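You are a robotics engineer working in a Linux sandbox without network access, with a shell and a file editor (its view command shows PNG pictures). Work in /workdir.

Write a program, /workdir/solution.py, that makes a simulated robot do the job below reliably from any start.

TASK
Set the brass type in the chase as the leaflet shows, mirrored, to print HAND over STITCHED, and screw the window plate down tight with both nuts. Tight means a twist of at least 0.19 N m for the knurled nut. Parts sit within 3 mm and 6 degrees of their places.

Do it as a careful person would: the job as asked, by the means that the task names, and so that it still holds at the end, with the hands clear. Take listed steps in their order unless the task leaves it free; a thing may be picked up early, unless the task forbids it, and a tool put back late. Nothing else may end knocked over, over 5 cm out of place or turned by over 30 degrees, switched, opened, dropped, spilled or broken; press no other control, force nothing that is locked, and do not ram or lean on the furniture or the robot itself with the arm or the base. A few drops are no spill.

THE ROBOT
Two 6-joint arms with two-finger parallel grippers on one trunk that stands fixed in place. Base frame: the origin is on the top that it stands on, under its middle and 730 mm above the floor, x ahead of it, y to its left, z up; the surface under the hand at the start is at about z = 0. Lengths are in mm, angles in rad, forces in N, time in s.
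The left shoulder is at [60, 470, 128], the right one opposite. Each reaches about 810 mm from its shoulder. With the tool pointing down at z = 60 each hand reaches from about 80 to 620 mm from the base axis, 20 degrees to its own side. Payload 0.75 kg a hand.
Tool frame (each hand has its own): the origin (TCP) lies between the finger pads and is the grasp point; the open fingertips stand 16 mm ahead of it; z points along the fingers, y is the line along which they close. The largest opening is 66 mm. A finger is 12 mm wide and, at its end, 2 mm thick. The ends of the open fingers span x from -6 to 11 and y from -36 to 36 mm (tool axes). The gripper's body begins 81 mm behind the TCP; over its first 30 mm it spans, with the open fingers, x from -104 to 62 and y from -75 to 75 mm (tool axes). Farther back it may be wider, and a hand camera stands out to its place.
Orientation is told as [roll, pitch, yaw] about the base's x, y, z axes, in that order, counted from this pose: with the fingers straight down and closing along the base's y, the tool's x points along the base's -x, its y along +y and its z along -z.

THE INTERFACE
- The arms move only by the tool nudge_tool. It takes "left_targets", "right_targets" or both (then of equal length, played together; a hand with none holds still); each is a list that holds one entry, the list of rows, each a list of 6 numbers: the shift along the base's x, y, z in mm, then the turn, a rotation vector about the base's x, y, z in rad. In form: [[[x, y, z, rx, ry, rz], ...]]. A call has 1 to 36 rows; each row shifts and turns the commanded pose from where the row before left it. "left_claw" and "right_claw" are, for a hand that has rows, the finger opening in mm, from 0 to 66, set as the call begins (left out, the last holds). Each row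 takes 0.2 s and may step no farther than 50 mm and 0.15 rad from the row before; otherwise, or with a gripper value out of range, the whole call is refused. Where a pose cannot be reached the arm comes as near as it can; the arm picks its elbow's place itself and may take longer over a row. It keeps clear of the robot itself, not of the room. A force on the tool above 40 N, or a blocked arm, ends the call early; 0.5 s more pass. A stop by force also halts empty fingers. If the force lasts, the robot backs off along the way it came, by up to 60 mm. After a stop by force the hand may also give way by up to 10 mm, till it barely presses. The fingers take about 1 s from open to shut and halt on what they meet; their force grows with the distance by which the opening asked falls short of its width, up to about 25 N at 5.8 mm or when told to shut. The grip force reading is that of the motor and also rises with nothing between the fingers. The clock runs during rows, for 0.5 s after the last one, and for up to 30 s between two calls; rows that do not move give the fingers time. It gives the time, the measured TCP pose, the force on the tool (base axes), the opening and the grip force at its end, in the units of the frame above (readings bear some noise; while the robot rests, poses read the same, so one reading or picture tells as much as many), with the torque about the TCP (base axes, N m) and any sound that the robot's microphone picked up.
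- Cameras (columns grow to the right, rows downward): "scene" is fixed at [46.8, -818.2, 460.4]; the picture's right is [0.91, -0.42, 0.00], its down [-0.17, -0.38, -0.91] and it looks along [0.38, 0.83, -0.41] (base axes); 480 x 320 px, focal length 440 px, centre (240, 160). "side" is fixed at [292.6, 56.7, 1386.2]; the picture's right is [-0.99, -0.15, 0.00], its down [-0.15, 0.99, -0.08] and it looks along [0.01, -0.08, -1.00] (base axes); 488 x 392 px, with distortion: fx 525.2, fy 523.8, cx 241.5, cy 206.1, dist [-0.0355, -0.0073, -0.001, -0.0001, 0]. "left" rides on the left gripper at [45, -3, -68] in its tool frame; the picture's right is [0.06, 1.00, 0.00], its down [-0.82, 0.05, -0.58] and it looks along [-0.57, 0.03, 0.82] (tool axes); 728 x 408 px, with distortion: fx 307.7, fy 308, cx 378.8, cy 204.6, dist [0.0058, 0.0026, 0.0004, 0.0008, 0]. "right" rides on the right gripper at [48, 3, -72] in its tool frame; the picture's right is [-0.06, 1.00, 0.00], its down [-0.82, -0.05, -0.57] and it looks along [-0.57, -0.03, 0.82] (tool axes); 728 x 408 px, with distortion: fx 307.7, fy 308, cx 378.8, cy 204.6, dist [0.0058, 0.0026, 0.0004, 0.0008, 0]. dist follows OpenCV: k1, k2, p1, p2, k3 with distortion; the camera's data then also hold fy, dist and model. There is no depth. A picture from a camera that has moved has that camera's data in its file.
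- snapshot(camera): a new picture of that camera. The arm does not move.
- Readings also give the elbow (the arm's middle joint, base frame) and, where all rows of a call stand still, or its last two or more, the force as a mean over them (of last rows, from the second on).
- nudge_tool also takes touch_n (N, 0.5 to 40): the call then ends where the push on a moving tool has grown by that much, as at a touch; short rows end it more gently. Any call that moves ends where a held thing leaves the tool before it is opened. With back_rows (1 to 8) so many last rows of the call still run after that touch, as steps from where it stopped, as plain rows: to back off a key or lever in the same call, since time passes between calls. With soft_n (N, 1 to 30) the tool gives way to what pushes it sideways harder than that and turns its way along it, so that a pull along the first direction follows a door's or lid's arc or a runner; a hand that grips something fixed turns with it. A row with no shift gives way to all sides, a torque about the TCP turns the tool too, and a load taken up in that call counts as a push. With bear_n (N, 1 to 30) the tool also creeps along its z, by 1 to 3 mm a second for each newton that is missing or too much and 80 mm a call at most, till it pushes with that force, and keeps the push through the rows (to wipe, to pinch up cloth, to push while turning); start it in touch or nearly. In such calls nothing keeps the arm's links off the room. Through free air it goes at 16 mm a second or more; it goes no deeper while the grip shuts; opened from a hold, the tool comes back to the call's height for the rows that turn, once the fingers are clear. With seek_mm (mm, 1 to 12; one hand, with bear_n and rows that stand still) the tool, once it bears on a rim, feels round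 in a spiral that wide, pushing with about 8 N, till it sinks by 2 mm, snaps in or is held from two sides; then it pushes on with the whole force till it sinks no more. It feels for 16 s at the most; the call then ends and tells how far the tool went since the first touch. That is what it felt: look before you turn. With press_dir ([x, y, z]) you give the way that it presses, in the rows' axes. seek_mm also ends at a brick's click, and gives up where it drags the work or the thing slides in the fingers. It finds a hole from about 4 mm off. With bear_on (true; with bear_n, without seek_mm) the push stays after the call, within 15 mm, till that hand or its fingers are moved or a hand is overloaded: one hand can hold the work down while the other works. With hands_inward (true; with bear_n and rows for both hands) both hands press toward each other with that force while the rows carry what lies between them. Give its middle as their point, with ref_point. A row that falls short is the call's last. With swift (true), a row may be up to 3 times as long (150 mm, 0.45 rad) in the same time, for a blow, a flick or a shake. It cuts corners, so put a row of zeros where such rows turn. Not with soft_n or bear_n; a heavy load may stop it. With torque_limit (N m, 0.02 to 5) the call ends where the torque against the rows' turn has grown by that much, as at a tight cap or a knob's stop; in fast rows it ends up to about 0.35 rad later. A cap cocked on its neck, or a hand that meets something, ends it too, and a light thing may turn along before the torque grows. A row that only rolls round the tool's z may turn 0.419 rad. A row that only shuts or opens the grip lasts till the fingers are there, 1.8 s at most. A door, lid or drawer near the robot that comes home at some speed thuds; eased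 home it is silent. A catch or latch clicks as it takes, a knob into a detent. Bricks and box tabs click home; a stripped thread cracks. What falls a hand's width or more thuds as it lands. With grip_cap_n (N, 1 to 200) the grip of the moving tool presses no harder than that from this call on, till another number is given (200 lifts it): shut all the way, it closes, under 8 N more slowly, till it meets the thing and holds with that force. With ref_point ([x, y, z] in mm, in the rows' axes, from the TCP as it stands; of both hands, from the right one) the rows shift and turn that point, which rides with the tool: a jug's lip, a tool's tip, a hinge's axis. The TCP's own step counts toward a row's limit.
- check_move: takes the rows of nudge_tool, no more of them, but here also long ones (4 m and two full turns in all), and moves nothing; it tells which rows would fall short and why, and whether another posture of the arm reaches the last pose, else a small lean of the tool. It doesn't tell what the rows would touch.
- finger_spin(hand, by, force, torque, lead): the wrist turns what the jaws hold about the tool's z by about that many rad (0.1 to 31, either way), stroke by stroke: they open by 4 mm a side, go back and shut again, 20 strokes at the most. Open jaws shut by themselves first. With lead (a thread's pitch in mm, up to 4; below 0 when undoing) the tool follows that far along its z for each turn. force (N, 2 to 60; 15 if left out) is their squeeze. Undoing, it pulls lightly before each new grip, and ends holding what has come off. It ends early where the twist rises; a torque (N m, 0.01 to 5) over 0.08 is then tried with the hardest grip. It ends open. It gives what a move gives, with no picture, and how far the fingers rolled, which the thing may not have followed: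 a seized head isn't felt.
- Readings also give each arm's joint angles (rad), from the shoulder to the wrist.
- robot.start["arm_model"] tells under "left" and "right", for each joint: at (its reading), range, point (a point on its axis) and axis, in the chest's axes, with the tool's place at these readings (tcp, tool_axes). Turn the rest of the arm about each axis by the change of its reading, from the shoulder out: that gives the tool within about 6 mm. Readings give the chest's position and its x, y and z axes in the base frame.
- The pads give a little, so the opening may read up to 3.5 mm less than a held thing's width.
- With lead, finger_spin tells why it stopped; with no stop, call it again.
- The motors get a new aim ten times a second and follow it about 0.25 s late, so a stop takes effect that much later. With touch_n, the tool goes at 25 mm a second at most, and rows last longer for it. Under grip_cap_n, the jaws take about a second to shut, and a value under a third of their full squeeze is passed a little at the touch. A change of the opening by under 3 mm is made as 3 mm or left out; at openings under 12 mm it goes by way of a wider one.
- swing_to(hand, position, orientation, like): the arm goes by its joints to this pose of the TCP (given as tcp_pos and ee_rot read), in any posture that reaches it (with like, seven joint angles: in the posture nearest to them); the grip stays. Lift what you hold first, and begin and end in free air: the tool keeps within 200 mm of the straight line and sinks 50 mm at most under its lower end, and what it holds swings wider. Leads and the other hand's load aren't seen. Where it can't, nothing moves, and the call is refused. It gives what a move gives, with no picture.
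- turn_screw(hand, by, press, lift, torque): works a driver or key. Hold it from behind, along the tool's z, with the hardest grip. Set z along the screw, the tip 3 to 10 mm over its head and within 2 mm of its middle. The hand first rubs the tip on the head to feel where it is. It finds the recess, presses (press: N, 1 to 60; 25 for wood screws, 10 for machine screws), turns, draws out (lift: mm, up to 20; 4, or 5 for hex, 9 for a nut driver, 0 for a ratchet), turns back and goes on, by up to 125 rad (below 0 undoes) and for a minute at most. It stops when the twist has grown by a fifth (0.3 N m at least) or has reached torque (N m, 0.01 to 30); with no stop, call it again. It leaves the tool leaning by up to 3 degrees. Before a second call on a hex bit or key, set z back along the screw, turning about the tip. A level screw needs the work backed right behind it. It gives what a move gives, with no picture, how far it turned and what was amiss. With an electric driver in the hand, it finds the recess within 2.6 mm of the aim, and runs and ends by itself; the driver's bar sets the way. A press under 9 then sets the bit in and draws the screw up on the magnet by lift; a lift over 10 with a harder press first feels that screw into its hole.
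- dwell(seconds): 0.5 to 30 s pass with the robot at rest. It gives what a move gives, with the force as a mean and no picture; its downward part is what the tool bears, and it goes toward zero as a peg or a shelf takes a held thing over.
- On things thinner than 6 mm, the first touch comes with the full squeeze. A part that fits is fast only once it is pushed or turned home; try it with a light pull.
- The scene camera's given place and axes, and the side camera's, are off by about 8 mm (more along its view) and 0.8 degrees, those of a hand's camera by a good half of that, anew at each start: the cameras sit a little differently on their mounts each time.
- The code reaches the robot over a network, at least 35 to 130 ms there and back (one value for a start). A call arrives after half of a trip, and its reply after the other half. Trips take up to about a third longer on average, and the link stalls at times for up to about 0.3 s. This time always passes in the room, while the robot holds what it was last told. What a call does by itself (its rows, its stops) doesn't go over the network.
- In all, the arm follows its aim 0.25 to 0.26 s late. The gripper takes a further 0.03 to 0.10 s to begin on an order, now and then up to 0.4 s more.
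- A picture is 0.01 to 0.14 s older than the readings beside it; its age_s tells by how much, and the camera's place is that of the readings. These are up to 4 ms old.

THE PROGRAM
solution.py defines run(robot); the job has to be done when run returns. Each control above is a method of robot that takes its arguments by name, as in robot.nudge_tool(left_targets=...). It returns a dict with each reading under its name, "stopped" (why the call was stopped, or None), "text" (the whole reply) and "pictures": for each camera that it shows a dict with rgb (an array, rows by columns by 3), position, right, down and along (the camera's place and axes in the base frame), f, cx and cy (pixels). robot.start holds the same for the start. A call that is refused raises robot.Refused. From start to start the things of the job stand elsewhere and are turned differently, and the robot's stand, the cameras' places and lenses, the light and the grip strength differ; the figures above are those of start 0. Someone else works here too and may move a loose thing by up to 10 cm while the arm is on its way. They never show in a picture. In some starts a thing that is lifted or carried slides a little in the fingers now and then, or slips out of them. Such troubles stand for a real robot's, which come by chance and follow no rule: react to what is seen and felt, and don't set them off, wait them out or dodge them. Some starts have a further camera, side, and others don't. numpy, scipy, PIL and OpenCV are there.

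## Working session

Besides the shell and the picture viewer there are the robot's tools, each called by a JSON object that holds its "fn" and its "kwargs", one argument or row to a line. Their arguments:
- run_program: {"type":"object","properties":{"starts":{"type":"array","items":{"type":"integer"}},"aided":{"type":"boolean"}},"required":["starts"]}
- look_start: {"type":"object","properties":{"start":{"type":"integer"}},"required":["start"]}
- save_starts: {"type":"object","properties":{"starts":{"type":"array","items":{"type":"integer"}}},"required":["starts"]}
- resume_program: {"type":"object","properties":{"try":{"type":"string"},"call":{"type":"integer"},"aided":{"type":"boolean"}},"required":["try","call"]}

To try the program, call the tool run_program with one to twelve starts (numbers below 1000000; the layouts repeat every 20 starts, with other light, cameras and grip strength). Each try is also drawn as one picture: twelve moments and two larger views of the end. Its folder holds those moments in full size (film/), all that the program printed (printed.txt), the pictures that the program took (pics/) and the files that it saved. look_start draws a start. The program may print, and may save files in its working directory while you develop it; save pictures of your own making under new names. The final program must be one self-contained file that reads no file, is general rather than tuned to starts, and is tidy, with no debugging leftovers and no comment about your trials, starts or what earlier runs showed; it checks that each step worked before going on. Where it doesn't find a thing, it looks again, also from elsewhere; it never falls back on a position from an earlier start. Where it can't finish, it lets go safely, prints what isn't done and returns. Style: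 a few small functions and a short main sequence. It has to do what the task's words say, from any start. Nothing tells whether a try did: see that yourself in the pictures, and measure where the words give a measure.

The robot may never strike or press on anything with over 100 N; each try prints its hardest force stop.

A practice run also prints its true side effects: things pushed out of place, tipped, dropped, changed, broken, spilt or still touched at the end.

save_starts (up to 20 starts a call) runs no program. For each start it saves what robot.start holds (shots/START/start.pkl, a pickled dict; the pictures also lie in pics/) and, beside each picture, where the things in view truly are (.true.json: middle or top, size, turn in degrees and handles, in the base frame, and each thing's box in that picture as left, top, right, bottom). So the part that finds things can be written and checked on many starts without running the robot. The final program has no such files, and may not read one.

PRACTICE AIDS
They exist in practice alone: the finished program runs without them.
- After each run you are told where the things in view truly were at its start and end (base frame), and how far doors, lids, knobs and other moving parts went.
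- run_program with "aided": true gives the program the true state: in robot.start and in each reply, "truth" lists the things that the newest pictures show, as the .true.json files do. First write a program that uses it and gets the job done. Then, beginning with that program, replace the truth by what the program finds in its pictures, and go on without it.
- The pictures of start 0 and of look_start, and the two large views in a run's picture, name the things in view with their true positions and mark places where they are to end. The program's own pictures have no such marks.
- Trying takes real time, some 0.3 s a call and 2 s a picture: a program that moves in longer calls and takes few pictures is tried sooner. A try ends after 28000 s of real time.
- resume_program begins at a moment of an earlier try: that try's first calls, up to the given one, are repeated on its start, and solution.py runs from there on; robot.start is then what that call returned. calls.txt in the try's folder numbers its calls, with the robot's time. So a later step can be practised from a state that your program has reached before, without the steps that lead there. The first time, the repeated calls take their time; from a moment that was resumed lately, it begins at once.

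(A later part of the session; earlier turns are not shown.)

```bash
cd /workdir; cat src/d_view.py src/e_find.py
```

```text
# ---------------------------------------------------------------- pictures

def sample(image, pixels):
    flat = np.asarray(pixels, np.float32).reshape(-1, 2)
    rows = np.zeros((-(-len(flat) // 1024) * 1024 or 1024, 2), np.float32)
    rows[:len(flat)] = flat
    values = cv2.remap(image, rows.reshape(-1, 1024, 2), None, cv2.INTER_LINEAR, borderMode=cv2.BORDER_REPLICATE)
    return values.reshape(len(rows), -1)[:len(flat)].reshape(np.shape(pixels)[:-1] + image.shape[2:])


def camera_pose(picture):
    axes = np.array([picture["right"], picture["down"], picture["along"]]).T
    return frame(rot(rotvec(axes)), picture["position"])


class View:
    """A hand camera's picture, undistorted and colour balanced, with the poses of the camera and the hand."""

    def __init__(self, picture, hand, mount):
        self.focal = np.array([picture["f"], picture.get("fy", picture["f"])])
        self.centre = np.array([picture["cx"], picture["cy"]])
        matrix = np.r_[np.c_[np.diag(self.focal), self.centre], [Z]]
        rgb = cv2.undistort(picture["rgb"], matrix, np.asarray(picture.get("dist", np.zeros(5)), float))
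        rgb = cv2.GaussianBlur(rgb.astype(np.float32), (0, 0), 0.6)
        few = rgb[8:-8:4, 8:-8:4].reshape(-1, 3)
        tint = few / (few.mean(1, keepdims=True) + 1)
        grey = few[(abs(tint[:, 1] - tint[:, ::2].mean(1)) < 0.08) & (abs(tint[:, 0] - tint[:, 2]) < 0.3)].mean(0)
        self.rgb = rgb * np.float32(grey.mean() / grey * 100 / np.median(rgb[8:110:4, 8:-8:4].mean(2)))
        self.size = np.array(rgb.shape[1::-1])
        self.hidden = np.zeros(rgb.shape[:2], np.uint8)
        self.hand, self.pose = hand, hand @ mount

    def hide_fingers(self, opening):
        for side in (-1, 1):
            outer, tip, heel, inner = finger_corners(opening, side)
            ring = self.project(apply(self.hand, [outer + Y * side * 300, outer, tip, heel, 2.3 * inner - 1.3 * heel]))
            self.hide(np.vstack([ring, [ring[-1, 0], 2000], [ring[0, 0], 2000]]))
        return self

    def hide(self, ring):
        ring = ring.round().astype(np.int32)
        cv2.polylines(cv2.fillPoly(self.hidden, [ring], 1), [ring], True, 1, 5)

    def silhouette(self, thing):
        return cv2.convexHull(self.project(corners(thing)).astype(np.float32))[:, 0]

    @property
    def eye(self):
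        return self.pose[:3, 3]

    def project(self, points):
        local = apply(inv(self.pose), points)
        return local[..., :2] / np.maximum(local[..., 2:], 1) * self.focal + self.centre

    def rays(self, pixels):
        flat = (np.asarray(pixels, float) - self.centre) / self.focal
        return unit(np.concatenate([flat, np.ones_like(flat[..., :1])], -1) @ self.pose[:3, :3].T)

    def on_level(self, pixels, z):
        rays = self.rays(pixels)
        return self.eye + rays * (z - self.eye[2]) / np.minimum(rays[..., 2:], -0.05)

    def shows(self, pixels):
        inside = ((pixels > (9, 6)) & (pixels < self.size - 9)).all(-1)
        return inside & (sample(self.hidden, pixels) == 0)

    def mat(self, points):
        """For each point: 1 where the green mat shows, -1 where something else does, 0 where nothing does."""
        pixels = self.project(points)
        colour = sample(self.rgb, pixels)
        return np.where(colour[..., 1] > 1.2 * colour[..., 0], 1, -1) * self.shows(pixels)


def expected_edges(view, shape, pose, others, hidden_too=False):
    """The shape's points that should show as edges, with the picture's normal and colour channel for each."""
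    local = np.vstack([np.pad(shape.edges, ((0, 0), (0, 2))), shape.marks])
    if not hidden_too:
        local = local[view.shows(view.project(apply(pose, local[:, :3])))]
    points, ways, facing = apply(pose, local[:, :3]), local[:, 3:6] @ pose[:3, :3].T, local[:, 7]
    pixels, distance = view.project(points), norm(points - view.eye)
    normals = unit(view.project(points + 0.2 * ways) - pixels) @ [[0, -1], [1, 0]]
    rays = view.rays(np.vstack([pixels + 0.7 * normals, pixels - 0.7 * normals, pixels]))
    depth, material = (a.reshape(3, -1) for a in cast(view.eye, rays, [(shape, pose), *others]))
    contrast = LEVELS[material[0]] - LEVELS[material[1]]
    channel = (contrast != 0).argmax(1)
    sign = np.sign(contrast[np.arange(len(points)), channel]) * (abs(depth[:2] - distance).min(0) < 4)
    sign = np.where(facing, facing * ((view.eye - points) @ pose[:3, 2]) > 0.25 * distance, sign)
    keep = (sign != 0) & (depth[2] > distance - 0.3)
    return local[keep, :3], (normals * sign[:, None])[keep], np.where(facing, local[:, 6], channel)[keep].astype(int)


def find_edges(view, pixels, normals, channel, span):
    """Offset along each normal of the clearest step in colour within the span, and whether it is one."""
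    offsets = np.arange(-span - 1, span + 1.01, 0.5)
    sideways = normals @ [[0, 1], [-1, 0]]
    spots = pixels[:, None] + normals[:, None] * offsets[:, None]
    colour = np.mean([sample(view.rgb, spots + s * sideways[:, None]) for s in (-1.5, 0, 1.5)], 0)
    profile = np.einsum("nkc,nc->nk", colour, CHANNELS[channel])
    rise, middles = profile[:, 3:] - profile[:, :-3], (offsets[3:] + offsets[:-3]) / 2
    best = np.clip((rise * (1 - 0.4 * (middles / (span + 1)) ** 2)).argmax(1), 1, len(middles) - 2)
    a, b, c = (rise[np.arange(len(best)), best + k] for k in (-1, 0, 1))
    offset = middles[best] + 0.25 * np.clip((a - c) / np.minimum(a - 2 * b + c, -1e-6), -2, 2)
    strong = b > 3 + 0.04 * colour.mean((1, 2))
    return offset, strong & view.shows(pixels + normals * offset[:, None])


def fit(view, shape, guess, spread, others=(), spans=(5, 3, 2, 2), axes=np.eye(3)):
    """Move the shape onto its edges in the picture. The spread is that of the guess, along and about the axes.

    Returns the pose, the share of the expected edge points that were found, and their number.
    """
    pose, stiffness = guess, np.kron(np.eye(2), axes) / spread @ (np.kron(np.eye(2), axes) / spread).T
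    for span in spans:
        local, normals, channel = expected_edges(view, shape, pose, others)
        if len(local) < 12:
            return pose, 0.0, 0
        pixels = view.project(apply(pose, local))
        offset, valid = find_edges(view, pixels, normals, channel, span)
        targets = pixels + normals * offset[:, None]
        for scale in (span / 2, span / 4, span / 5):
            points = apply(pose, local)
            pixels = view.project(points)
            error = ((targets - pixels) * normals).sum(1)
            slope = np.stack([((view.project(points + 0.1 * a) - pixels) * normals).sum(1) for a in (X, Y, Z)], 1) * 10
            jacobian = np.c_[slope, np.cross(points - pose[:3, 3], slope)]
            weighted = jacobian.T * (valid / (1 + (error / scale) ** 2) / max(1, scale) ** 2)
            pull = weighted @ error + stiffness @ between(pose, guess)
            pose = moved(pose, np.linalg.solve(weighted @ jacobian + stiffness, pull))
    found = valid & (abs(error) < 0.8)
    return pose, found.mean(), found.sum()


def search(view, shape, guess, reach, step, turns=(0,), others=()):
    """The few poses, within reach of the guess along the base's axes and at one of the turns, with the best edges."""
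    local, normals, channel = expected_edges(view, shape, guess, others, hidden_too=True)
    shifts = grid(*[np.linspace(-r, r, 2 * round(r / step) + 1) for r in reach])
    near = view.shows(view.project(apply(guess, local) + grid(*[[-r, r] for r in reach])[:, None])).any(0)
    groups = [np.flatnonzero(near & (np.arctan2(*normals.T) % PI // (PI / 6) == k)) for k in range(6)]
    some = np.concatenate([group[::len(group) // 60 + 1] for group in groups])
    if not len(some):
        return [guess]
    blur = 0.5 * step * view.focal[0] / norm(guess[:3, 3] - view.eye)
    colours, scores, best = cv2.GaussianBlur(view.rgb, (0, 0), blur), [], []
    poses = [moved(guess, np.r_[0, 0, 0, 0, 0, angle]) for angle in turns]
    for pose in poses:
        pixels = view.project(apply(pose, local[some]) + shifts[:, None])
        rise = sample(colours, pixels + 1.3 * blur * normals[some]) - sample(colours, pixels - 1.3 * blur * normals[some])
        scores.append((np.clip((rise * CHANNELS[channel[some]]).sum(-1), -8, 10) * view.shows(pixels)).sum(1))
    scores, ray = np.array(scores), unit(guess[:3, 3] - view.eye)
    for _ in range(4):
        angle, k = np.unravel_index(scores.argmax(), scores.shape)
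        best.append(shift(*shifts[k]) @ poses[angle])
        scores[:, norm(np.cross(shifts - shifts[k], ray)) < 2.5 * step] = -np.inf
    return best


# ---------------------------------------------------------------- finding things

LOOSE = np.array([10, 10, 10, 0.05, 0.05, 0.15])


def find_mount(view, opening):
    """The camera's true pose in the hand's frame, from the fingers in its picture, and how well they fit."""
    shape = finger_shape(opening)
    local, normals, _ = expected_edges(view, shape, view.hand, [])
    shifts = grid(np.arange(-16, 17.0), np.arange(-12, 13.0), np.arange(-21, 22, 1.5))
    pixels = view.project(apply(view.hand, local + shifts[:, None]))
    light = cv2.GaussianBlur(np.log(view.rgb.mean(2) + 10), (0, 0), 1.5)
    score = np.minimum(sample(light, pixels + 3 * normals) - sample(light, pixels - 3 * normals), 0.5).mean(1)
    guess = view.hand @ shift(*shifts[score.argmax()])
    hand, share, _ = fit(view, shape, guess, [5, 5, 5, 0.003, 0.003, 0.003], spans=(6, 4, 2, 2))
    return inv(hand) @ view.pose, share


def resting_faces():
    """Each way that a block can rest: its name, the outline of the bright face on top, and its pose under that."""
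    faces = [(name, rings, shift(z=-FACE)) for name, rings in GLYPHS.items() if rings]
    faces.append((BLANK, [BODY], shift(z=-body_top(BLANK))))
    for name in (UNREAD, BLANK):
        top = body_top(name)
        half = np.array([[0, 9.8], [5.2, 9.8], [5.2, 6.95], [top, 6.95]]) - (10, 0)
        faces.append((name, [np.vstack([half * (1, -1), half[::-1]])], shift(-10, 0, -7.35) @ turn(Y * PI / 2)))
        droop = turn(X * (PI / 2 + np.arctan(2.9 / (top - 5.2))))
        faces.append((name, [box(-7.35, 7.35, -top / 2, top / 2)], droop @ shift(0, -7.5, -top / 2)))
    return faces + [(UNREAD, [FOOT], turn(X * PI))]


def face_templates():
    """Small pictures, a pixel to the millimetre, of each face at each turn, and the area in which each counts."""
    poses, pictures, areas = [], [], []
    for name, rings, pose in resting_faces():
        for angle in np.arange(36) * PI / 18:
            corners = [((ring @ rot(Z * angle)[:2, :2].T + 15) * 4 * 16 + 24).round().astype(np.int32) for ring in rings]
            face = cv2.fillPoly(np.zeros((124, 124), np.uint8), corners, 255, cv2.LINE_8, 4)
            area = cv2.dilate(face, cv2.getStructuringElement(cv2.MORPH_ELLIPSE, (23, 23)))
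            poses.append((name, turn(Z * angle) @ pose))
            pictures.append(cv2.resize(cv2.GaussianBlur(face, (0, 0), 1.5), (31, 31), interpolation=cv2.INTER_AREA))
            areas.append(cv2.resize(area, (31, 31), interpolation=cv2.INTER_AREA) > 127)
    pictures, areas = (np.reshape(a, (len(poses), -1)).astype(np.float32) for a in (pictures, areas))
    pictures -= (pictures * areas).sum(1, keepdims=True) / areas.sum(1, keepdims=True)
    return poses, unit(pictures * areas), areas


FACE_POSES, FACE_PICTURES, FACE_AREAS = face_templates()


def brass_spots(view):
    """The picture's brightness in brass, and the middles of the bright patches."""
    red, blue = view.rgb[..., 0], view.rgb[..., 2]
    brass = np.maximum(red - blue, 0) * red / 150
    peaks = cv2.dilate(brass, np.ones((17, 17), np.uint8))
    bright = (brass > 0.55 * peaks) & (peaks > 25) & (blue < 0.85 * red) & (view.hidden == 0)
    _, _, stats, middles = cv2.connectedComponentsWithStats(bright.astype(np.uint8))
    ground = view.on_level(middles, 30)
    distance = norm(ground - view.eye)
    slant = (ground - view.eye) @ view.pose[:3, 2] / distance
    area = stats[:, 4] * distance ** 3 * slant ** 3 / view.focal.prod() / (view.eye[2] - 30)
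    keep = (area > 15) & (area < 750) & (distance < 1.7 * (view.eye[2] - 30))
    return brass, middles[keep][np.argsort(-area[keep])]


def block_guesses(view, brass, spot):
    """Names and poses of the blocks whose top face looks most like the patch, best first."""
    offsets, guesses = grid(np.arange(-3, 4.0), np.arange(-3, 4.0))[:, ::-1], []
    for level in (17, 30, 43):
        middle = view.on_level(spot, level)
        patch = sample(brass, view.project(middle + grid(np.arange(-18, 19), np.arange(-18, 19), [0])[:, [1, 0, 2]]))
        windows = np.lib.stride_tricks.sliding_window_view(np.sqrt(patch + 5).reshape(37, 37), (31, 31)).reshape(49, -1)
        spread = windows ** 2 @ FACE_AREAS.T - (windows @ FACE_AREAS.T) ** 2 / FACE_AREAS.sum(1)
        match = windows @ FACE_PICTURES.T / np.sqrt(np.maximum(spread, 1))
        for k in np.argsort(-match.max(0))[:24]:
            name, pose = FACE_POSES[k]
            guesses.append((match[:, k].max(), name, shift(*middle + np.r_[offsets[match[:, k].argmax()], 0]) @ pose))
    guesses.sort(key=lambda guess: -guess[0])
    chosen = []
    for match, name, pose in guesses:
        if match > max(0.6, guesses[0][0] - 0.15) and not any(name == n and alike(name, pose, p) for _, n, p in chosen):
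            chosen.append((match, name, pose))
    return chosen[:5]


def alike(name, a, b):
    """Whether a block is turned about the same way in both poses."""
    along_row = a[:3, 0] @ b[:3, 0]
    return a[:3, 2] @ b[:3, 2] > 0.8 and (abs(along_row) if name in HALF_WAY_ROUND else along_row) > 0.8


def find_blocks(view, wanted):
    """The blocks in the picture, as far as wanted says so of their places."""
    brass, spots = brass_spots(view)
    found = []
    for spot in spots:
        known = cast(view.eye, view.rays([spot]), [(SHAPES[thing.name], thing.pose) for thing in found])[1][0]
        if known == GROUND and wanted(view.on_level(spot, 30)):
            results = []
            for match, name, guess in block_guesses(view, brass, spot):
                pose, share, count = fit(view, SHAPES[name], guess, LOOSE)
                if share > 0.55 and count > 40:
                    results.append(Thing(name, pose, (share + match) / 2, view))
            found += sorted(results, key=lambda thing: -thing.quality)[:1]
    return found


def dark_spots(view):
    """Which pixels belong to small black things, and the middles of those patches."""
    scale = view.focal[0] / (view.eye[2] - 10)
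    dark = cv2.GaussianBlur(view.rgb @ CHANNELS[DARK].astype(np.float32), (0, 0), 1)
    around = cv2.morphologyEx(dark, cv2.MORPH_OPEN, np.ones((int(45 * scale),) * 2, np.uint8))
    red, green, blue = cv2.split(cv2.GaussianBlur(view.rgb, (0, 0), 1))
    black = ((dark > 0.6 * around) & (around < -20) & (red < 1.3 * blue + 4) & (green < 1.2 * red + 4)).astype(np.float32)
    density = cv2.GaussianBlur(black * (view.hidden == 0), (0, 0), 7 * scale)
    peaks = (density > 0.3) & (density == cv2.dilate(density, np.ones((int(25 * scale),) * 2, np.uint8)))
    return black, cv2.connectedComponentsWithStats(peaks.astype(np.uint8))[3][1:]


def find_nuts(view, wanted):
    """The nuts in the picture, flat, leaning or on edge: black within their outline and not beyond it."""
    black, spots = dark_spots(view)
    found = []
    for middle in filter(wanted, view.on_level(spots, 15)):
        results = []
        for yaw, tilt in [(0, 0), *grid(np.arange(6) * PI / 3, [0.8]), *grid(np.arange(6) * PI / 6, [PI / 2])]:
            guess = upright(*middle, yaw) @ turn(Y * tilt)
            pose, share, _ = fit(view, SHAPES[NUT], guess, [15, 15, 15, .2, .2, .2], spans=(6, 3, 2))
            nut = Thing(NUT, pose @ turn(X * PI * (pose[2, 2] < 0)))
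            ring = view.silhouette(nut)
            inside, outside = (ring.mean(0) + scale * (ring - ring.mean(0)) for scale in (0.8, 1.25))
            quality = (share + sample(black, inside).mean() + 1 - sample(black, outside).mean()) / 3
            if quality > 0.85 and share > 0.65 and view.shows(outside).mean() > 0.9 and -40 < pose[2, 3] < 70:
                results.append(nut._replace(quality=quality + 0.03 * stands(nut), view=view))
        found += sorted(results, key=lambda thing: -thing.quality)[:1]
    return found


def find_flat(views, shape):
    """The chase or the plate, by its outline against the mat: its pose and how well it fits."""
    spots = grid(np.arange(-140, 141, 2), np.arange(-140, 141, 2), [-5000])
    solid = np.float32(cast(Z * 5000, unit(spots), [(shape, np.eye(4))])[1] != GROUND).reshape(141, 141)
    rim = cv2.dilate(solid, np.ones((11, 11), np.uint8)) - solid
    pattern = rim / rim.sum() - solid / solid.sum()
    turned = {angle: cv2.warpAffine(pattern, cv2.getRotationMatrix2D((70, 70), np.degrees(angle), 1), (141, 141))
              for angle in np.arange(45) * PI / 45}
    table, guesses = grid(np.arange(-40, 700, 2), np.arange(-500, 500, 2), [30]).reshape(370, 500, 3), []
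    for view in views:
        mat = view.mat(table).astype(np.float32)
        for angle, pattern in turned.items():
            _, score, _, (column, row) = cv2.minMaxLoc(cv2.matchTemplate(mat, pattern, cv2.TM_CCORR))
            guesses.append((score, view, upright(*table[row + 70, column + 70], angle)))
    guesses.sort(key=lambda guess: -guess[0])
    results = [locate(view, shape, guess @ turn(Z * half), 12) for _, view, guess in guesses[:4] for half in (0, PI)]
    return max(results, key=lambda result: result[1] * result[2])[:2]


def locate(view, shape, guess, reach, others=()):
    """Fit a long, level shape that lies within reach of the guess."""
    spread, step = [reach] * 3 + [.01 + reach / 500] * 3, min(3, reach / 4)
    if reach <= 2:
        return fit(view, shape, guess, spread, others, (3, 2, 2))
    guesses = search(view, shape, guess, (reach, reach, min(reach, 12)), step, np.r_[-1, 0, 1] * step / 70, others)
    results = [fit(view, shape, guess, spread, others, (6, 4, 3)) for guess in guesses[:1 + 3 * (reach > 12)]]
    return fit(view, shape, max(results, key=lambda result: result[1] * result[2])[0], spread, others, (3, 2, 2))
```

```bash
cd /workdir; cat src/f_arm.py src/g_bench.py
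```

```text
# ---------------------------------------------------------------- the arms

TRAVEL = 110


class Arm:
    """One arm. Its poses are the hand's: level when the fingers point down, x away from the camera, z up."""

    USED = [0, 1, 3, 4, 5, 6]

    def __init__(self, robot, hand):
        self.robot, self.hand, self.side = robot, hand, 1 if hand == "left" else -1
        model = robot.start["arm_model"][hand]
        chest = frame(np.transpose(robot.start["chest axes"]), robot.start["chest position"])
        self.at, self.ranges = np.array(model["at"])[self.USED], np.array(model["range"])[self.USED]
        self.points = apply(chest, model["point"])[self.USED]
        self.axes = unit(np.array(model["axis"])[self.USED] @ chest[:3, :3].T)
        self.home = chest @ frame(rot(rotvec(np.transpose(model["tool_axes"]))), model["tcp"]) @ turn(Y * PI)
        self.read(robot.start)
        self.mount = self.given_mount = inv(self.pose) @ camera_pose(robot.start["pictures"][hand])
        self.aim, self.plan, self.way, self.held = self.pose, self.joints, np.zeros(6), None

    def read(self, reply):
        self.reply, self.opening = reply, reply[self.hand + "_opening"]
        axes = Rotation.from_euler("xyz", reply[self.hand + "_ee_rot"]).as_matrix()
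        self.pose = frame(axes, reply[self.hand + "_tcp_pos"])
        self.joints = self.solve(self.pose, np.array(reply[self.hand + "_joint angles"])[self.USED])

    def forward(self, joints):
        """The hand's pose at these joint angles, and its Jacobian."""
        pose, axes, points = np.eye(4), [], []
        for axis, point, angle in zip(self.axes, self.points, joints - self.at):
            axes.append(pose[:3, :3] @ axis)
            points.append(apply(pose, point))
            spin = rot(axis * angle)
            pose = pose @ frame(spin, point - spin @ point)
        pose = pose @ self.home
        return pose, np.c_[np.cross(axes, pose[:3, 3] - points), axes].T

    def solve(self, pose, near=None):
        """Joint angles for the pose: close to those given, or else with the elbow up and the wrist unwound."""
        if near is None:
            out = pose[:2, 3] + 200 * pose[:2, 2] - self.points[0, :2]
            bearing, first = (np.arctan2(v[1], v[0]) for v in (out, self.home[:2, 3] - self.points[0, :2]))
            near = np.array([self.at[0] + (bearing - first) * self.axes[0, 2], 0.3, 1.2, 0, 1.6, 0])
            reached, jacobian = self.forward(near)
            near[5] = wrap(heading(pose) - heading(reached)) * np.sign(jacobian[5, 5])
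        joints, weights = np.array(near, float), np.array([1, 1, 1, 200, 200, 200])
        for _ in range(30):
            reached, jacobian = self.forward(joints)
            error, jacobian = between(reached, pose) * weights, jacobian * weights[:, None]
            if norm(error) < 0.002:
                break
            step = np.linalg.solve(jacobian.T @ jacobian + 4 * np.eye(6), jacobian.T @ error)
            joints += step * min(1, 0.4 / abs(step).max())
        return joints

    def strain(self, poses):
        """How awkward each pose is for the arm: 0 if it is easy, without end if it is near a joint's limit."""
        upper, fore, hand = norm(np.diff([*self.points[[1, 2, 4]], self.home[:3, 3]], axis=0))
        wrist = poses[..., :3, 3] + hand * poses[..., :3, 2] - self.points[1]
        bend = np.arccos(np.clip((norm(wrist) ** 2 - upper ** 2 - fore ** 2) / (2 * upper * fore), -1, 1))
        slope = (np.arcsin(unit(wrist)[..., 2]) - bend / 2)[..., None]
        forearm = np.einsum("...i,...ij", unit(wrist * (1, 1, 0)) * np.cos(slope) + Z * np.sin(slope), poses[..., :3, :3])
        roll, pitch = abs(np.arctan2(forearm[..., 1], forearm[..., 0])), np.arccos(-forearm[..., 2])
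        easy = (bend > 0.3) & (bend < 2.7) & (slope[..., 0] + bend > 0.27) & (pitch < 2.1) & (roll < 2.8)
        return np.where(easy, 0.6 * np.maximum(0.75 - bend, 0) + np.maximum(bend - 2.3, 0) + 0.02 * roll ** 2, np.inf)

    def reaches(self, *goals):
        """Whether the hand gets to the last of these poses without meeting the robot itself."""
        if min(norm(goals[-1][:2, 3] - post) for post in (self.points[1, :2], 0)) > 260:
            return True
        poses = [self.aim, *[self.forward(joints)[0] for joints in self.route(self.joints, goals[0], 45)][3::4], *goals]
        rows = [between(a, b).tolist() for a, b in zip(poses, poses[1:])]
        short = self.robot.check_move(**{self.hand + "_targets": [rows]})["text"].split("(")[0]
        return str(len(rows)) not in short.replace(",", " ").split()

    def lag(self, joints, way):
        """How far friction and weight leave each joint behind its aim when it moves that way."""
        reach = abs(self.forward(joints)[1][2, 1])
        return np.where(way > 0, [4, 0, 3, 3, 4, 4], [-3, -0.095 * reach, -17, -3, -5, -4]) / 1000

    def route(self, joints, goal, pace):
        """Joint angles along a straight line to the goal, the wrist turning the way that it has room for."""
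        start, end = self.forward(joints)[0], self.solve(goal)
        count = int(max(norm(goal[:3, 3] - start[:3, 3]) / pace, abs(end - joints)[3:].max() / 0.14)) + 1
        for share in np.arange(1, count + 1) / count:
            blend = joints + share * (end - joints)
            place = start[:3, 3] + share * (goal[:3, 3] - start[:3, 3])
            yield self.solve(frame(self.forward(blend)[0][:3, :3], place), blend)

    def push(self, *goals, pace=10, opening=None):
        """Go on from the last goal, whether or not something has held the hand back."""
        lag, aims = self.solve(self.aim, self.plan) - self.plan, []
        for goal in goals:
            for joints in list(self.route(self.plan, goal, pace)):
                step = joints - self.plan
                way = np.where(abs(step) > 0.001, np.sign(step), self.way)
                fresh = (way != self.way) | (abs(step) > 0.02)
                lag = np.where(fresh, self.lag(joints, way), lag)
                if not aims and (fresh & (abs(step) < 0.02))[1:3].any():
                    aims.append(self.forward(self.plan + lag)[0])
                aims.append(self.forward(joints + lag)[0])
                self.plan, self.way = joints, way
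        self.send(aims, opening)

    def go(self, *goals, pace=45, opening=None):
        """Move through free air from where the hand is."""
        self.plan = self.joints
        self.push(*goals, pace=pace, opening=opening)

    def travel(self, goal, opening=None):
        """Go over the top of everything, and make the aim known again if the arm has fallen short."""
        high = [shift(z=TRAVEL - pose[2, 3]) @ pose for pose in (self.pose, goal) if pose[2, 3] < TRAVEL - 15]
        self.go(*(high if norm(goal[:2, 3] - self.pose[:2, 3]) > 20 else []), goal, goal, opening=opening)
        if norm(between(self.pose, goal) * [1, 1, 1, 200, 200, 200]) > 20:
            self.swing(goal)

    def settle(self, goal, within=1.0, tries=4):
        for _ in range(tries):
            if norm(between(self.pose, goal) * [1, 1, 0.6, 40, 40, 70]) < within:
                break
            self.go(goal)

    def relax(self):
        """Aim at where the hand is, so that it presses on nothing and stays put when it lets go."""
        self.plan, self.way = self.joints, np.zeros(6)
        self.send([self.forward(self.joints + 0.8 * self.lag(self.joints, 1) + 0.2 * self.lag(self.joints, -1))[0]])

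    def send(self, aims, opening=None, **options):
        rows = []
        for aim in aims:
            step = between(self.aim, aim)
            count = int(max(norm(step[:3]) / 49, norm(step[3:]) / 0.148)) + 1
            rows += [(step / count).tolist()] * count
            self.aim = aim
        claw = {} if opening is None else {self.hand + "_claw": opening}
        for first in range(0, len(rows), 36):
            self.read(self.robot.nudge_tool(**{self.hand + "_targets": [rows[first:first + 36]]}, **claw, **options))
            if self.reply["stopped"]:
                self.aim = self.pose
                raise Trouble(self.reply["stopped"])

    def grip(self, opening):
        self.send([self.aim] * 2, opening)

    def swing(self, goal):
        """Go by the joints, which also makes the aim known again."""
        angles = Rotation.from_matrix(goal[:3, :3]).as_euler("xyz").tolist()
        self.plan, self.way, self.aim = self.solve(goal), np.zeros(6), goal
        like = np.insert(self.plan, 2, 0).tolist()
        self.read(self.robot.swing_to(hand=self.hand, position=goal[:3, 3].tolist(), orientation=angles, like=like))

    def view(self, picture):
        return View(picture, camera_pose(picture) @ inv(self.given_mount), self.mount)

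    def look(self):
        return self.view(self.robot.snapshot(camera=self.hand)["pictures"][self.hand]).hide_fingers(self.opening)

    def park(self):
        self.swing(upright(230, 380 * self.side, 250, 0))

    def calibrate(self):
        """Find where the camera truly sits, from the start's picture and from the parking place."""
        first = find_mount(self.view(self.robot.start["pictures"][self.hand]), self.opening)
        self.park()
        second = find_mount(self.view(self.robot.snapshot(camera=self.hand)["pictures"][self.hand]), self.opening)
        self.mount = max(first, second, key=lambda result: result[1])[0]


# ---------------------------------------------------------------- the bench

MAT = 15.0
SPOTS = grid(np.arange(120, 521, 20), np.arange(-400, 401, 20), [MAT])
DISC = np.array([point for point in grid(np.arange(-36, 37, 9), np.arange(-36, 37, 9), [0]) if norm(point) < 38])


class Bench:
    """The two arms, and what is known of the things before them."""

    def __init__(self, robot):
        self.arms = [Arm(robot, hand) for hand in HANDS]
        self.arm, self.chase, self.count, self.surveys = None, None, 0, 0
        self.things, self.failed = [], []
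        self.free, self.green = np.zeros(len(SPOTS), bool), np.zeros(len(SPOTS), bool)

    def use(self, arm):
        if self.arm not in (None, arm):
            self.arm.travel(shift(z=max(0, 160 - self.arm.pose[2, 3])) @ self.arm.pose)
            self.arm.park()
        self.arm = arm

    def viewpoints(self):
        """Arms and poses from which the whole table shows; they differ from one survey to the next."""
        back, aside, height = [(0, 0, 220), (40, 40, 170), (15, -25, 190)][self.surveys % 3]
        self.surveys += 1
        rows = [(130, 0.3), (170 + back, 0), (255 + back, 0), (340 + back, 0), (400, -0.15)]
        return [(arm, shift(x, arm.side * y, height) @ turn(Y * pitch)) for arm in self.arms
                for y, order in ((320 + aside, 1), (135 + aside, -1)) for x, pitch in rows[::order]]

    def pictures(self, viewpoints):
        for arm, pose in viewpoints:
            self.use(arm)
            arm.travel(pose, None if arm.held else 66)
            yield arm.look()

    def survey(self):
        """Look at everything afresh."""
        views = list(self.pictures(self.viewpoints()))
        chase, share = find_flat(views, CHASES[self.count])
        if share < 0.55:
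            raise Trouble("the chase was not found")
        self.chase, self.things = chase, []
        for view in views:
            self.note_room(view)
        for view in views:
            self.note_things(view)
        if self.count <= len(TYPE):
            plate, share = find_flat(views, SHAPES[PLATE])
            self.things += [Thing(PLATE, plate, share)] * bool(share > 0.5)

    def note_room(self, view):
        """Note where the mat is, and where it is bare."""
        seen = view.mat(SPOTS[:, None] + DISC)
        near = norm(SPOTS - view.eye) < 2 * (view.eye[2] - MAT)
        covered, bare = (seen < 0).sum(1) > 1, (seen > 0).mean(1) > 0.8
        self.free = np.where(near & (covered | bare), ~covered, self.free)
        self.green |= near & (view.mat(SPOTS) > 0) & ((seen > 0).mean(1) > 0.3)

    def behind_mat(self, point):
        """Whether the point lies beyond the mat's far edge, where the leaflet stands."""
        edge = SPOTS[self.green & (abs(SPOTS[:, 1] - np.clip(point[1], -150, 150)) < 50), 0]
        return point[0] > edge.max(initial=0) + 45 + 0.2 * max(0, abs(point[1]) - 150)

    def note_things(self, view, around=None):
        """Add the loose things in the picture to those known. Around the given point they replace the old ones."""
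        chase, margin = self.chase, 45
        if view.shows(view.project(apply(chase, grid([-100, -50, 0, 50, 100], [-30, 30], [0])))).any():
            pose, share, count = locate(view, CHASES[self.count], chase, 33)
            if share > 0.55 and count > 100:
                chase, margin = pose, 0

        def loose(point):
            mounted = [seat[:3, 3] for name, seat in zip(PARTS[:self.count], SEATS) if name != PLATE]
            return not self.behind_mat(point) and all(norm((apply(inv(chase), point) - place)[:2]) > 10 + margin
                                                      for place in mounted)

        def wanted(point):
            return loose(point) and (around is None or norm(point[:2] - around[:2]) < 120)

        blocks = find_blocks(view, wanted) if self.count < len(TYPE) else []
        seen = [thing for thing in blocks + find_nuts(view, wanted) if loose(middle_of(thing))]
        unmatched = [thing for thing in self.things if thing.name != PLATE]
        for thing in sorted(seen, key=lambda new: min([apart(new, old) for old in unmatched], default=0)):
            old = min(unmatched, key=lambda old: apart(thing, old), default=None)
            if old is not None and apart(thing, old) < 45:
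                unmatched = [other for other in unmatched if other is not old]
                if around is None and worth(old) > worth(thing):
                    continue
                self.forget(old)
            self.things.append(thing)
        if around is not None:
            self.forget(*[old for old in unmatched if self.in_plain_sight(old, view)
                          and norm(middle_of(old)[:2] - around[:2]) < 100])
            self.chase = chase if norm(chase[:2, 3] - self.chase[:2, 3]) > 20 else self.chase
        return seen

    @staticmethod
    def in_plain_sight(thing, view):
        return view.shows(view.project(middle_of(thing) + DISC * 0.7)).all()

    def forget(self, *things):
        self.things = [thing for thing in self.things if not any(thing is other for other in things)]

    def views_near(self, point):
        """Pictures from all viewpoints, beginning with those nearest to the point."""
        return self.pictures(sorted(self.viewpoints(), key=lambda viewpoint: (
            viewpoint[0].side * point[1] < 0, norm(viewpoint[1][:2, 3] - point[:2]))))

    def find_chase(self):
        holder = self.arm
        for view in self.views_near(self.chase[:3, 3]):
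            pose, share = find_flat([view], CHASES[self.count])
            if share > 0.6 and view.shows(view.project(apply(pose, grid([-110, 0, 110], [-30, 30], [0])))).mean() > 0.6:
                self.chase = pose
                break
        self.use(holder)

    def search_for(self, names, near):
        """Look around, beginning where the thing was last known, till one with any of these names shows."""
        if PLATE in names:
            return self.survey()
        for view in self.views_near(near):
            self.note_room(view)
            self.note_things(view)
            if any(thing.name in names and thing.quality > 0.77 for thing in self.things):
                return

    def obstacles(self, thing):
        """Boxes that the hand keeps clear of when it goes for the thing: the pose and half the size of each."""
        boxes = [(np.eye(4), (45, 45, 20)), (np.eye(4), (22, 22, 600)), (self.chase @ shift(z=-8), (118, 38, 8))]
        boxes += [(shift(*arm.points[1, :2]), size) for arm in self.arms for size in ((85, 85, 20), (55, 55, 160))]
        boxes += [(self.chase @ seat @ shift(z=12), (7.5, 7, 12)) for seat in SEATS[:min(self.count, len(TYPE))]]
        boxes += [(self.chase @ shift(x, 0, 6), (3, 3, 7)) for x in (-STUD, STUD)]
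        for other in self.things:
            if other.name == PLATE != thing.name or norm(middle_of(other)[:2] - middle_of(thing)[:2]) > 10:
                size = {NUT: (13, 13, 4.5), PLATE: (113, 29, 2)}.get(other.name, (7.2, 9, 12))
                boxes.append((frame(other.pose[:3, :3], middle_of(other)), size))
        return boxes


def apart(a, b):
    """How unlikely it is that two sightings are of the same thing."""
    return norm(middle_of(a)[:2] - middle_of(b)[:2]) + 29 * (a.name != b.name)


def worth(thing):
    """How far a sighting is to be trusted."""
    return thing.quality - (norm(middle_of(thing) - thing.view.eye) / 2000 if thing.view else 0.3)
```

```bash
cd /workdir; cat src/h_plan.py src/i_move.py
```

```text
# ---------------------------------------------------------------- choosing a grip

# hold: the hand's pose in the thing's frame; lean: about the closing axis when it lets go; None if that rights it.
Grip = namedtuple("Grip", "cost arm thing hold opening lean direct")
LEANS = np.radians([0, 10, -10, 20, -20, 32, -32])
PAD = shift(3.5, 0, 11)
HOVER, DETOUR = 65, 3.0
HOUSING = np.array([[x, y, z] for z, reach in ((81, 104), (104, 125), (170, 125)) for x, y in [
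    (reach, 0), (reach - 8, 30), (reach - 8, -30), (50, 65), (50, -65), (0, 75), (0, -75), (-45, 55), (-45, -55),
    (-62, 0)]] + [[-58, 20, 58], [-58, -20, 58]])


def finger_points(opening, heights=(0, 7, 14, 24)):
    return np.array([[x, side * (opening / 2 + y), h - 16] for h in heights for side in (-1, 1)
                     for x in (-8.9 - 0.18 * h, -3.8, 1.3 + 0.37 * h) for y in (0, 2 + 0.45 * h)])


def crowding(hands, opening, boxes, floor):
    """How close the open hand comes to the boxes at each pose: 0 with room to spare, high if it would touch."""
    local = np.vstack([finger_points(opening), HOUSING])
    margin = np.where(local[:, 2] > 40, 7, 0)
    points = local @ hands[:, :3, :3].transpose(0, 2, 1) + hands[:, None, :3, 3]
    gaps = np.where(margin, points[..., 2] - floor - MAT, 99)
    for pose, size in boxes:
        near = norm(hands[:, :2, 3] - pose[:2, 3]) < 220 + size[0]
        gaps[near] = np.minimum(gaps[near], norm(np.maximum(abs(apply(inv(pose), points[near])) - size, 0)))
    return np.interp((gaps - margin).min(1), [-7, 0, 2.5, 8], [12, 6, 0.6, 0])


def effort(arm, hands):
    return np.maximum(arm.strain(hands), arm.strain(hands @ shift(z=HOVER)))


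def twins(thing):
    """The thing in each pose in which it looks the same."""
    if thing.name != NUT:
        turns = [turn(Z * half) for half in (0, PI)[:1 + (thing.name in HALF_WAY_ROUND)]]
    elif stands(thing):
        turns = [turn(Z * angle) for angle in np.arange(6) * PI / 6]
    else:
        level = turn(Z * np.arctan2(thing.pose[2, 1], thing.pose[2, 0]))
        turns = [level, level @ turn(Y * PI)]
    return [thing._replace(pose=thing.pose @ step) for step in turns]


def holds(thing):
    """The ways in which the fingers can take the thing: hold, width and lean."""
    pose, floor, round_ = thing.pose, corners(thing)[:, 2].min(), thing.name == NUT
    widths = {NUT: (None, 26, 9), PLATE: (None, 57.6, None)}.get(thing.name, (14.5, 14, 23))
    for axis, width in enumerate(widths):
        if width is None or abs(pose[2, axis]) > 0.45:
            continue
        for closing in (pose[:3, axis], -pose[:3, axis]):
            up = pose[:3, 2] if stands(thing) else unit(Z - closing * closing[2])
            for lean in LEANS:
                axes = np.c_[np.cross(closing, up), closing, up] @ rot(Y * lean)
                if round_ or thing.name == PLATE:
                    pad = apply(pose, Z * 2.5) - 3 * axes[:, 0] * round_ if stands(thing) else pose[:3, 3]
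                elif stands(thing):
                    aside = -2.8 - 8 * max(0, axes[:, 2] @ pose[:3, 0]) if axis == 1 else 0
                    pad = apply(pose, (aside, 0, body_top(thing.name) - 4.6))
                else:
                    pad = apply(pose, Z * (12.5 if axis < 2 else 11))
                hand = frame(axes, pad) @ PAD
                clear = floor + 2 - apply(hand, finger_points(width, [0]))[:, 2].min()
                yield inv(pose) @ shift(z=max(0, clear) * (thing.name != PLATE)) @ hand, width, lean


def fit_to_set(name, hold, slack=0):
    """Whether a thing so held can go straight to its place, without the fingers meeting the type."""
    limit = {NUT: 0.12, PLATE: 0.45}.get(name, 0.65)
    if abs(hold[1, 1]) < 0.95 or hold[2, 2] < np.cos(limit):
        return False
    if name in (NUT, PLATE):
        return abs(hold[0, 3]) < (5 if name == NUT else 25)
    fingers = apply(hold, finger_points(0, np.arange(0, 20, 1.5)))
    beside = fingers[fingers[:, 2] < body_top(name) + 0.5]
    return len(beside) > 36 and beside[:, 0].max() < 6.5 + slack and beside[:, 2].min() > 5.5


def righting(hold):
    """The lean that brings a thing so held nearest to upright, and the tilt that is then left."""
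    tilt = np.arctan2(hold[2, 0], hold[2, 2])
    lean = np.clip(-tilt, -0.66, 0.58)
    return lean, tilt + lean


def grips(bench, thing, seat):
    """All grips on the thing, with what each costs apart from reaching it."""
    for twin in twins(thing):
        for hold, width, lean in holds(twin):
            left = righting(hold)[1]
            rights = abs(hold[2, 1]) < 0.3 and -0.01 < left < (0.55 if twin.pose[2, 2] > -0.7 else 2.0)
            for arm in bench.arms:
                at_seat = effort(arm, bench.chase @ seat @ hold) if fit_to_set(thing.name, hold) else np.inf
                direct = at_seat < np.inf if stands(thing) else rights
                onward = DETOUR if not direct else at_seat + 0.2 * (hold[0, 0] < 0) if stands(thing) else 2 * left
                cost = onward + abs(lean) + 0.05 * (arm is not bench.arm)
                yield Grip(cost, arm, twin, hold, min(width + 14, 66), None if rights else lean, direct)


def beside_mat(grip):
    """Whether the thing lies on the table so near the mat that a finger would come down on the mat."""
    view, level = grip.thing.view, corners(grip.thing)[:, 2].min() + MAT
    if view is None or grip.thing.name == PLATE:
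        return False
    ring = view.mat(np.c_[circle(24) + middle_of(grip.thing)[:2], np.full(20, level)])
    fingers = apply(grip.thing.pose @ grip.hold, finger_points(grip.opening + 2, [0, 6, 12]))
    low = fingers[fingers[:, 2] < level]
    return (ring > 0).sum() < 0.55 * (ring != 0).sum() and (view.mat(low * (1, 1, 0) + Z * level) > 0).any()


def resting_place(bench, grip, seat):
    """The best place on the mat for a thing held by this grip: cost, the hand's pose there and the thing at rest."""
    lean, left = righting(grip.hold) if grip.lean is None else (grip.lean, 0)
    held = grip.thing._replace(pose=turn(Y * lean) @ inv(grip.hold), view=None)
    hand = shift(*-middle_of(held)[:2], -corners(held)[:, 2].min()) @ turn(Y * lean)
    rested = held._replace(pose=turn(-Y * wrap(left, PI / 2)) @ held.pose)
    rested = rested._replace(pose=shift(*-middle_of(rested)[:2], -corners(rested)[:, 2].min()) @ rested.pose)
    places = np.array([upright(*spot, yaw) for spot in SPOTS[bench.free] for yaw in np.arange(12) * PI / 6]).reshape(-1, 4, 4)
    cost = effort(grip.arm, places @ hand) + norm(places[:, :3, 3] - (bench.chase @ seat)[:3, 3]) / 1000
    best = np.argsort(cost)[:min(500, np.isfinite(cost).sum())]
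    if not len(best):
        return np.inf, None, None
    places, cost, boxes = places[best], cost[best], bench.obstacles(grip.thing)
    onward = np.full(len(places), DETOUR)
    for then in grips(bench, rested, seat):
        if then.direct:
            hands = places @ then.thing.pose @ then.hold
            price = then.cost + effort(then.arm, hands)
            better = price < onward
            price[better] += crowding(hands[better], then.opening, boxes, MAT)
            onward = np.minimum(onward, price)
    cost += onward + crowding(places @ hand, grip.opening, boxes, MAT)
    return cost.min(), places[cost.argmin()] @ hand, rested._replace(pose=places[cost.argmin()] @ rested.pose)


def reachable(grip):
    hand = grip.thing.pose @ grip.hold
    return grip.arm.reaches(hand @ shift(z=HOVER), hand @ shift(z=-4))


def choose_grip(bench, thing, seat):
    """The best grip on the thing: one that takes it to its seat or rights it, or else leads to such a one."""
    boxes, floor, options = bench.obstacles(thing), corners(thing)[:, 2].min(), []
    for grip in grips(bench, thing, seat):
        hand = grip.thing.pose @ grip.hold
        cost = grip.cost + effort(grip.arm, hand)
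        if cost < np.inf:
            cost += sum(norm(between(hand, tried) * [1, 1, 1, 100, 100, 100]) < 30 for tried in bench.failed)
            for narrow in (0, 5)[:2 - (thing.name == PLATE)]:
                grip = grip._replace(opening=grip.opening - narrow)
                room = crowding(hand[None], grip.opening, boxes, floor)[0] + 5 * beside_mat(grip)
                options.append(grip._replace(cost=cost + room + narrow / 25))
    options.sort(key=lambda grip: grip.cost)
    best = np.inf, None
    for count, grip in enumerate(filter(reachable, options)):
        if grip.cost + 0.5 * (not grip.direct) >= best[0] or count == 24:
            break
        onward = 0 if grip.direct else min(resting_place(bench, grip, seat)[0], 99)
        best = min(best, (grip.cost + onward, grip), key=lambda pair: pair[0])
    return best[1]


# ---------------------------------------------------------------- taking and putting down

def refit(view, thing, reach):
    """The thing as it shows in a new picture, if it is within reach of where it was."""
    shape, free = SHAPES[thing.name], 0.001 if thing.name == NUT else 0.1
    if thing.name == PLATE:
        pose, share, count = locate(view, shape, thing.pose, reach)
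    else:
        guess = search(view, shape, thing.pose, (reach, reach, reach / 2), 1.5)[0]
        pose, share, count = fit(view, shape, guess, [8, 8, 8, .04, .04, free], axes=guess[:3, :3])
    if share < 0.5 or count < 30:
        raise Trouble(f"the {title(thing.name)} is not where it was")
    return Thing(thing.name, pose, share, view)


def sight(bench, hint, grip):
    """Look at a known thing from just above; what really lies there, if anything."""
    bench.use(grip.arm)
    grip.arm.travel(grip.thing.pose @ grip.hold @ shift(-8, 0, HOVER), max(grip.opening, 50))
    view = grip.arm.look()
    bench.note_room(view)
    seen = bench.note_things(view, middle_of(hint))
    bench.forget(hint)
    if hint.name == PLATE:
        seen = [refit(view, hint, 36)]
        bench.things += seen
    seen = [thing for thing in seen if could_be(thing, hint.name) or hint.name == UNREAD != NUT != thing.name]
    seen = [thing for thing in seen if norm(middle_of(thing)[:2] - middle_of(hint)[:2]) < 60]
    return min(seen, key=lambda thing: norm(middle_of(thing) - middle_of(hint)), default=None)


def could_be(thing, name):
    """Whether it is the part of that name, or a block whose face does not show."""
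    return thing.name == name or name in [*TYPE, UNREAD] and thing.name in (BLANK, UNREAD) and (
        thing.name == UNREAD or not stands(thing))


def find(bench, name, seat):
    """Bring a hand over a thing that could be the named part; the grip for it."""
    thing, searches, last = None, 0, bench.chase[:3, 3]
    for _ in range(25):
        known = [other for other in bench.things if could_be(other, name)]
        hint = thing or max(known, default=None, key=lambda other: (
            worth(other) + 0.1 * stands(other) + 0.2 * (other.name == name)
            - norm(middle_of(other) - (bench.chase @ seat)[:3, 3]) / 2000))
        if hint is None:
            if searches == 3:
                break
            searches += 1
            bench.search_for([name, UNREAD][:1 + (name in TYPE)], last)
            continue
        last, grip = middle_of(hint), choose_grip(bench, hint, seat)
        if grip is None:
            bench.forget(hint)
            thing = None
            continue
        turned = norm(between(grip.arm.pose, grip.thing.pose @ grip.hold)[3:])
        if thing and grip.arm is bench.arm and turned < 0.45:
            return grip
        thing = sight(bench, hint, grip)
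        thing = thing if thing and could_be(thing, name) else None
    raise Unfinished(f"the {title(name)} was not found within reach")


def pick(bench, grip):
    """Close in on the thing by sight, take it and lift it."""
    arm, thing = grip.arm, grip.thing
    bench.failed.append(thing.pose @ grip.hold)
    up, reach = 18, 9
    for _ in range(6):
        goal = thing.pose @ grip.hold @ shift(z=up)
        arm.go(goal, pace=20 if reach > 5 else 9, opening=grip.opening)
        arm.settle(goal, 2 if up else 1.2, 2)
        thing = refit(arm.look(), thing, reach)
        off = abs((inv(thing.pose @ grip.hold) @ arm.pose)[:3, 3])
        if (off < (1.4, 2.5, 1.8)).all():
            break
        up, reach = 0 if off[1] < 3 and off[0] < 5 else min(up, 14), 4.5
    if (off > (3.5, 4, 3.5)).any():
        raise Trouble(f"the hand does not get to the {title(thing.name)}")
    arm.grip(0)
    if arm.opening < 6:
        raise Trouble("the fingers shut on nothing")
    bench.forget(*[other for other in bench.things if other.view is grip.thing.view
                   and norm(middle_of(other) - middle_of(grip.thing)) < 5])
    centring = shift(y=-(inv(thing.pose @ grip.hold) @ arm.pose)[1, 3])
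    arm.held = grip._replace(thing=thing, hold=inv(thing.pose) @ arm.pose @ centring)
    arm.go(shift(z=15) @ arm.pose, shift(z=HOVER) @ arm.pose, pace=20)
    bench.note_room(watch_held(arm))
    bench.failed.pop()


def watch_held(arm, others=()):
    """A new picture, with the hold brought up to date from it, and the held thing masked."""
    view, thing = arm.look(), arm.held.thing
    if arm.opening < 6:
        raise Trouble(f"the {title(thing.name)} is not in the fingers")
    shape, known, axes = SHAPES[thing.name], view.hand @ inv(arm.held.hold), view.hand[:3, :3]
    spread = np.array([.5, .2, .5, .004, .012, .0002 if thing.name == NUT else .004])
    spread[3] *= 1 + 3 * (thing.name in (NUT, PLATE))
    pose, share, count = fit(view, shape, known, spread, others, (3, 2, 2), axes)
    pad, best = view.hand @ inv(PAD), 1.3 * share * count
    for lean in (0, 0.2, -0.2, 0.45, -0.45)[:1 if thing.name == BLANK else 5]:
        if share > 0.65:
            break
        guess = search(view, shape, pad @ turn(Y * lean) @ inv(pad) @ known, (6, 6, 6), 1.5, others=others)[0]
        result = fit(view, shape, guess, 5 * spread, others, (4, 3, 2, 2), axes)
        if result[1] * result[2] > best and abs((inv(known) @ result[0])[:3, 3] @ (inv(known) @ view.hand)[:3, 1]) < 2.5:
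            (pose, share, count), best = result, result[1] * result[2]
    arm.held = arm.held._replace(thing=thing._replace(pose=pose, quality=share), hold=inv(pose) @ view.hand)
    if thing.name != PLATE:
        view.hide(view.silhouette(arm.held.thing))
    return view


def lower(arm, goal):
    """Go down to about the goal in short steps, till the held thing rests on something."""
    arm.go(goal @ shift(z=14), shift(z=14) @ goal, pace=20)
    for z in range(9, -20, -5):
        before = arm.pose[2, 3]
        arm.push(shift(z=z) @ goal, pace=3)
        if before - arm.pose[2, 3] < 2 and arm.pose[2, 3] - goal[2, 3] - z > 4:
            break


def let_go(arm, opening):
    arm.relax()
    arm.grip(opening)
    arm.held = None
    arm.go(arm.pose @ shift(z=18), arm.pose @ shift(z=HOVER - 10), pace=14)


def put_aside(bench, seat):
    """Put the held thing on a bare part of the mat, upright if it can be, for a better grip."""
    arm = bench.arm
    for _ in range(5):
        _, hand, rested = resting_place(bench, arm.held, seat)
        if hand is None:
            raise Unfinished("there is no room on the mat")
        if norm(between(arm.pose, hand @ shift(z=HOVER)) * [1, 1, 1, 100, 100, 100]) < 35:
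            break
        arm.travel(hand @ shift(z=HOVER))
        bench.note_room(watch_held(arm))
    opening = arm.held.opening
    lower(arm, hand)
    let_go(arm, opening)
    bench.things.append(rested._replace(quality=1))


def regain(bench):
    """After trouble: lift the hand clear, make its aim known again, and note where a lost thing should be."""
    arm = bench.arm
    below = arm.pose[:3, 3] * (1, 1, 0) + Z * MAT
    if arm.held and arm.opening < 6:
        bench.things.append(Thing(arm.held.thing.name, upright(*below, heading(arm.held.thing.pose))))
        arm.held = None
    opening = None if arm.held else max(arm.opening, 24)
    arm.send([arm.aim, arm.aim, shift(z=max(20, TRAVEL - arm.pose[2, 3])) @ arm.aim], opening)
    arm.swing(arm.pose)
```

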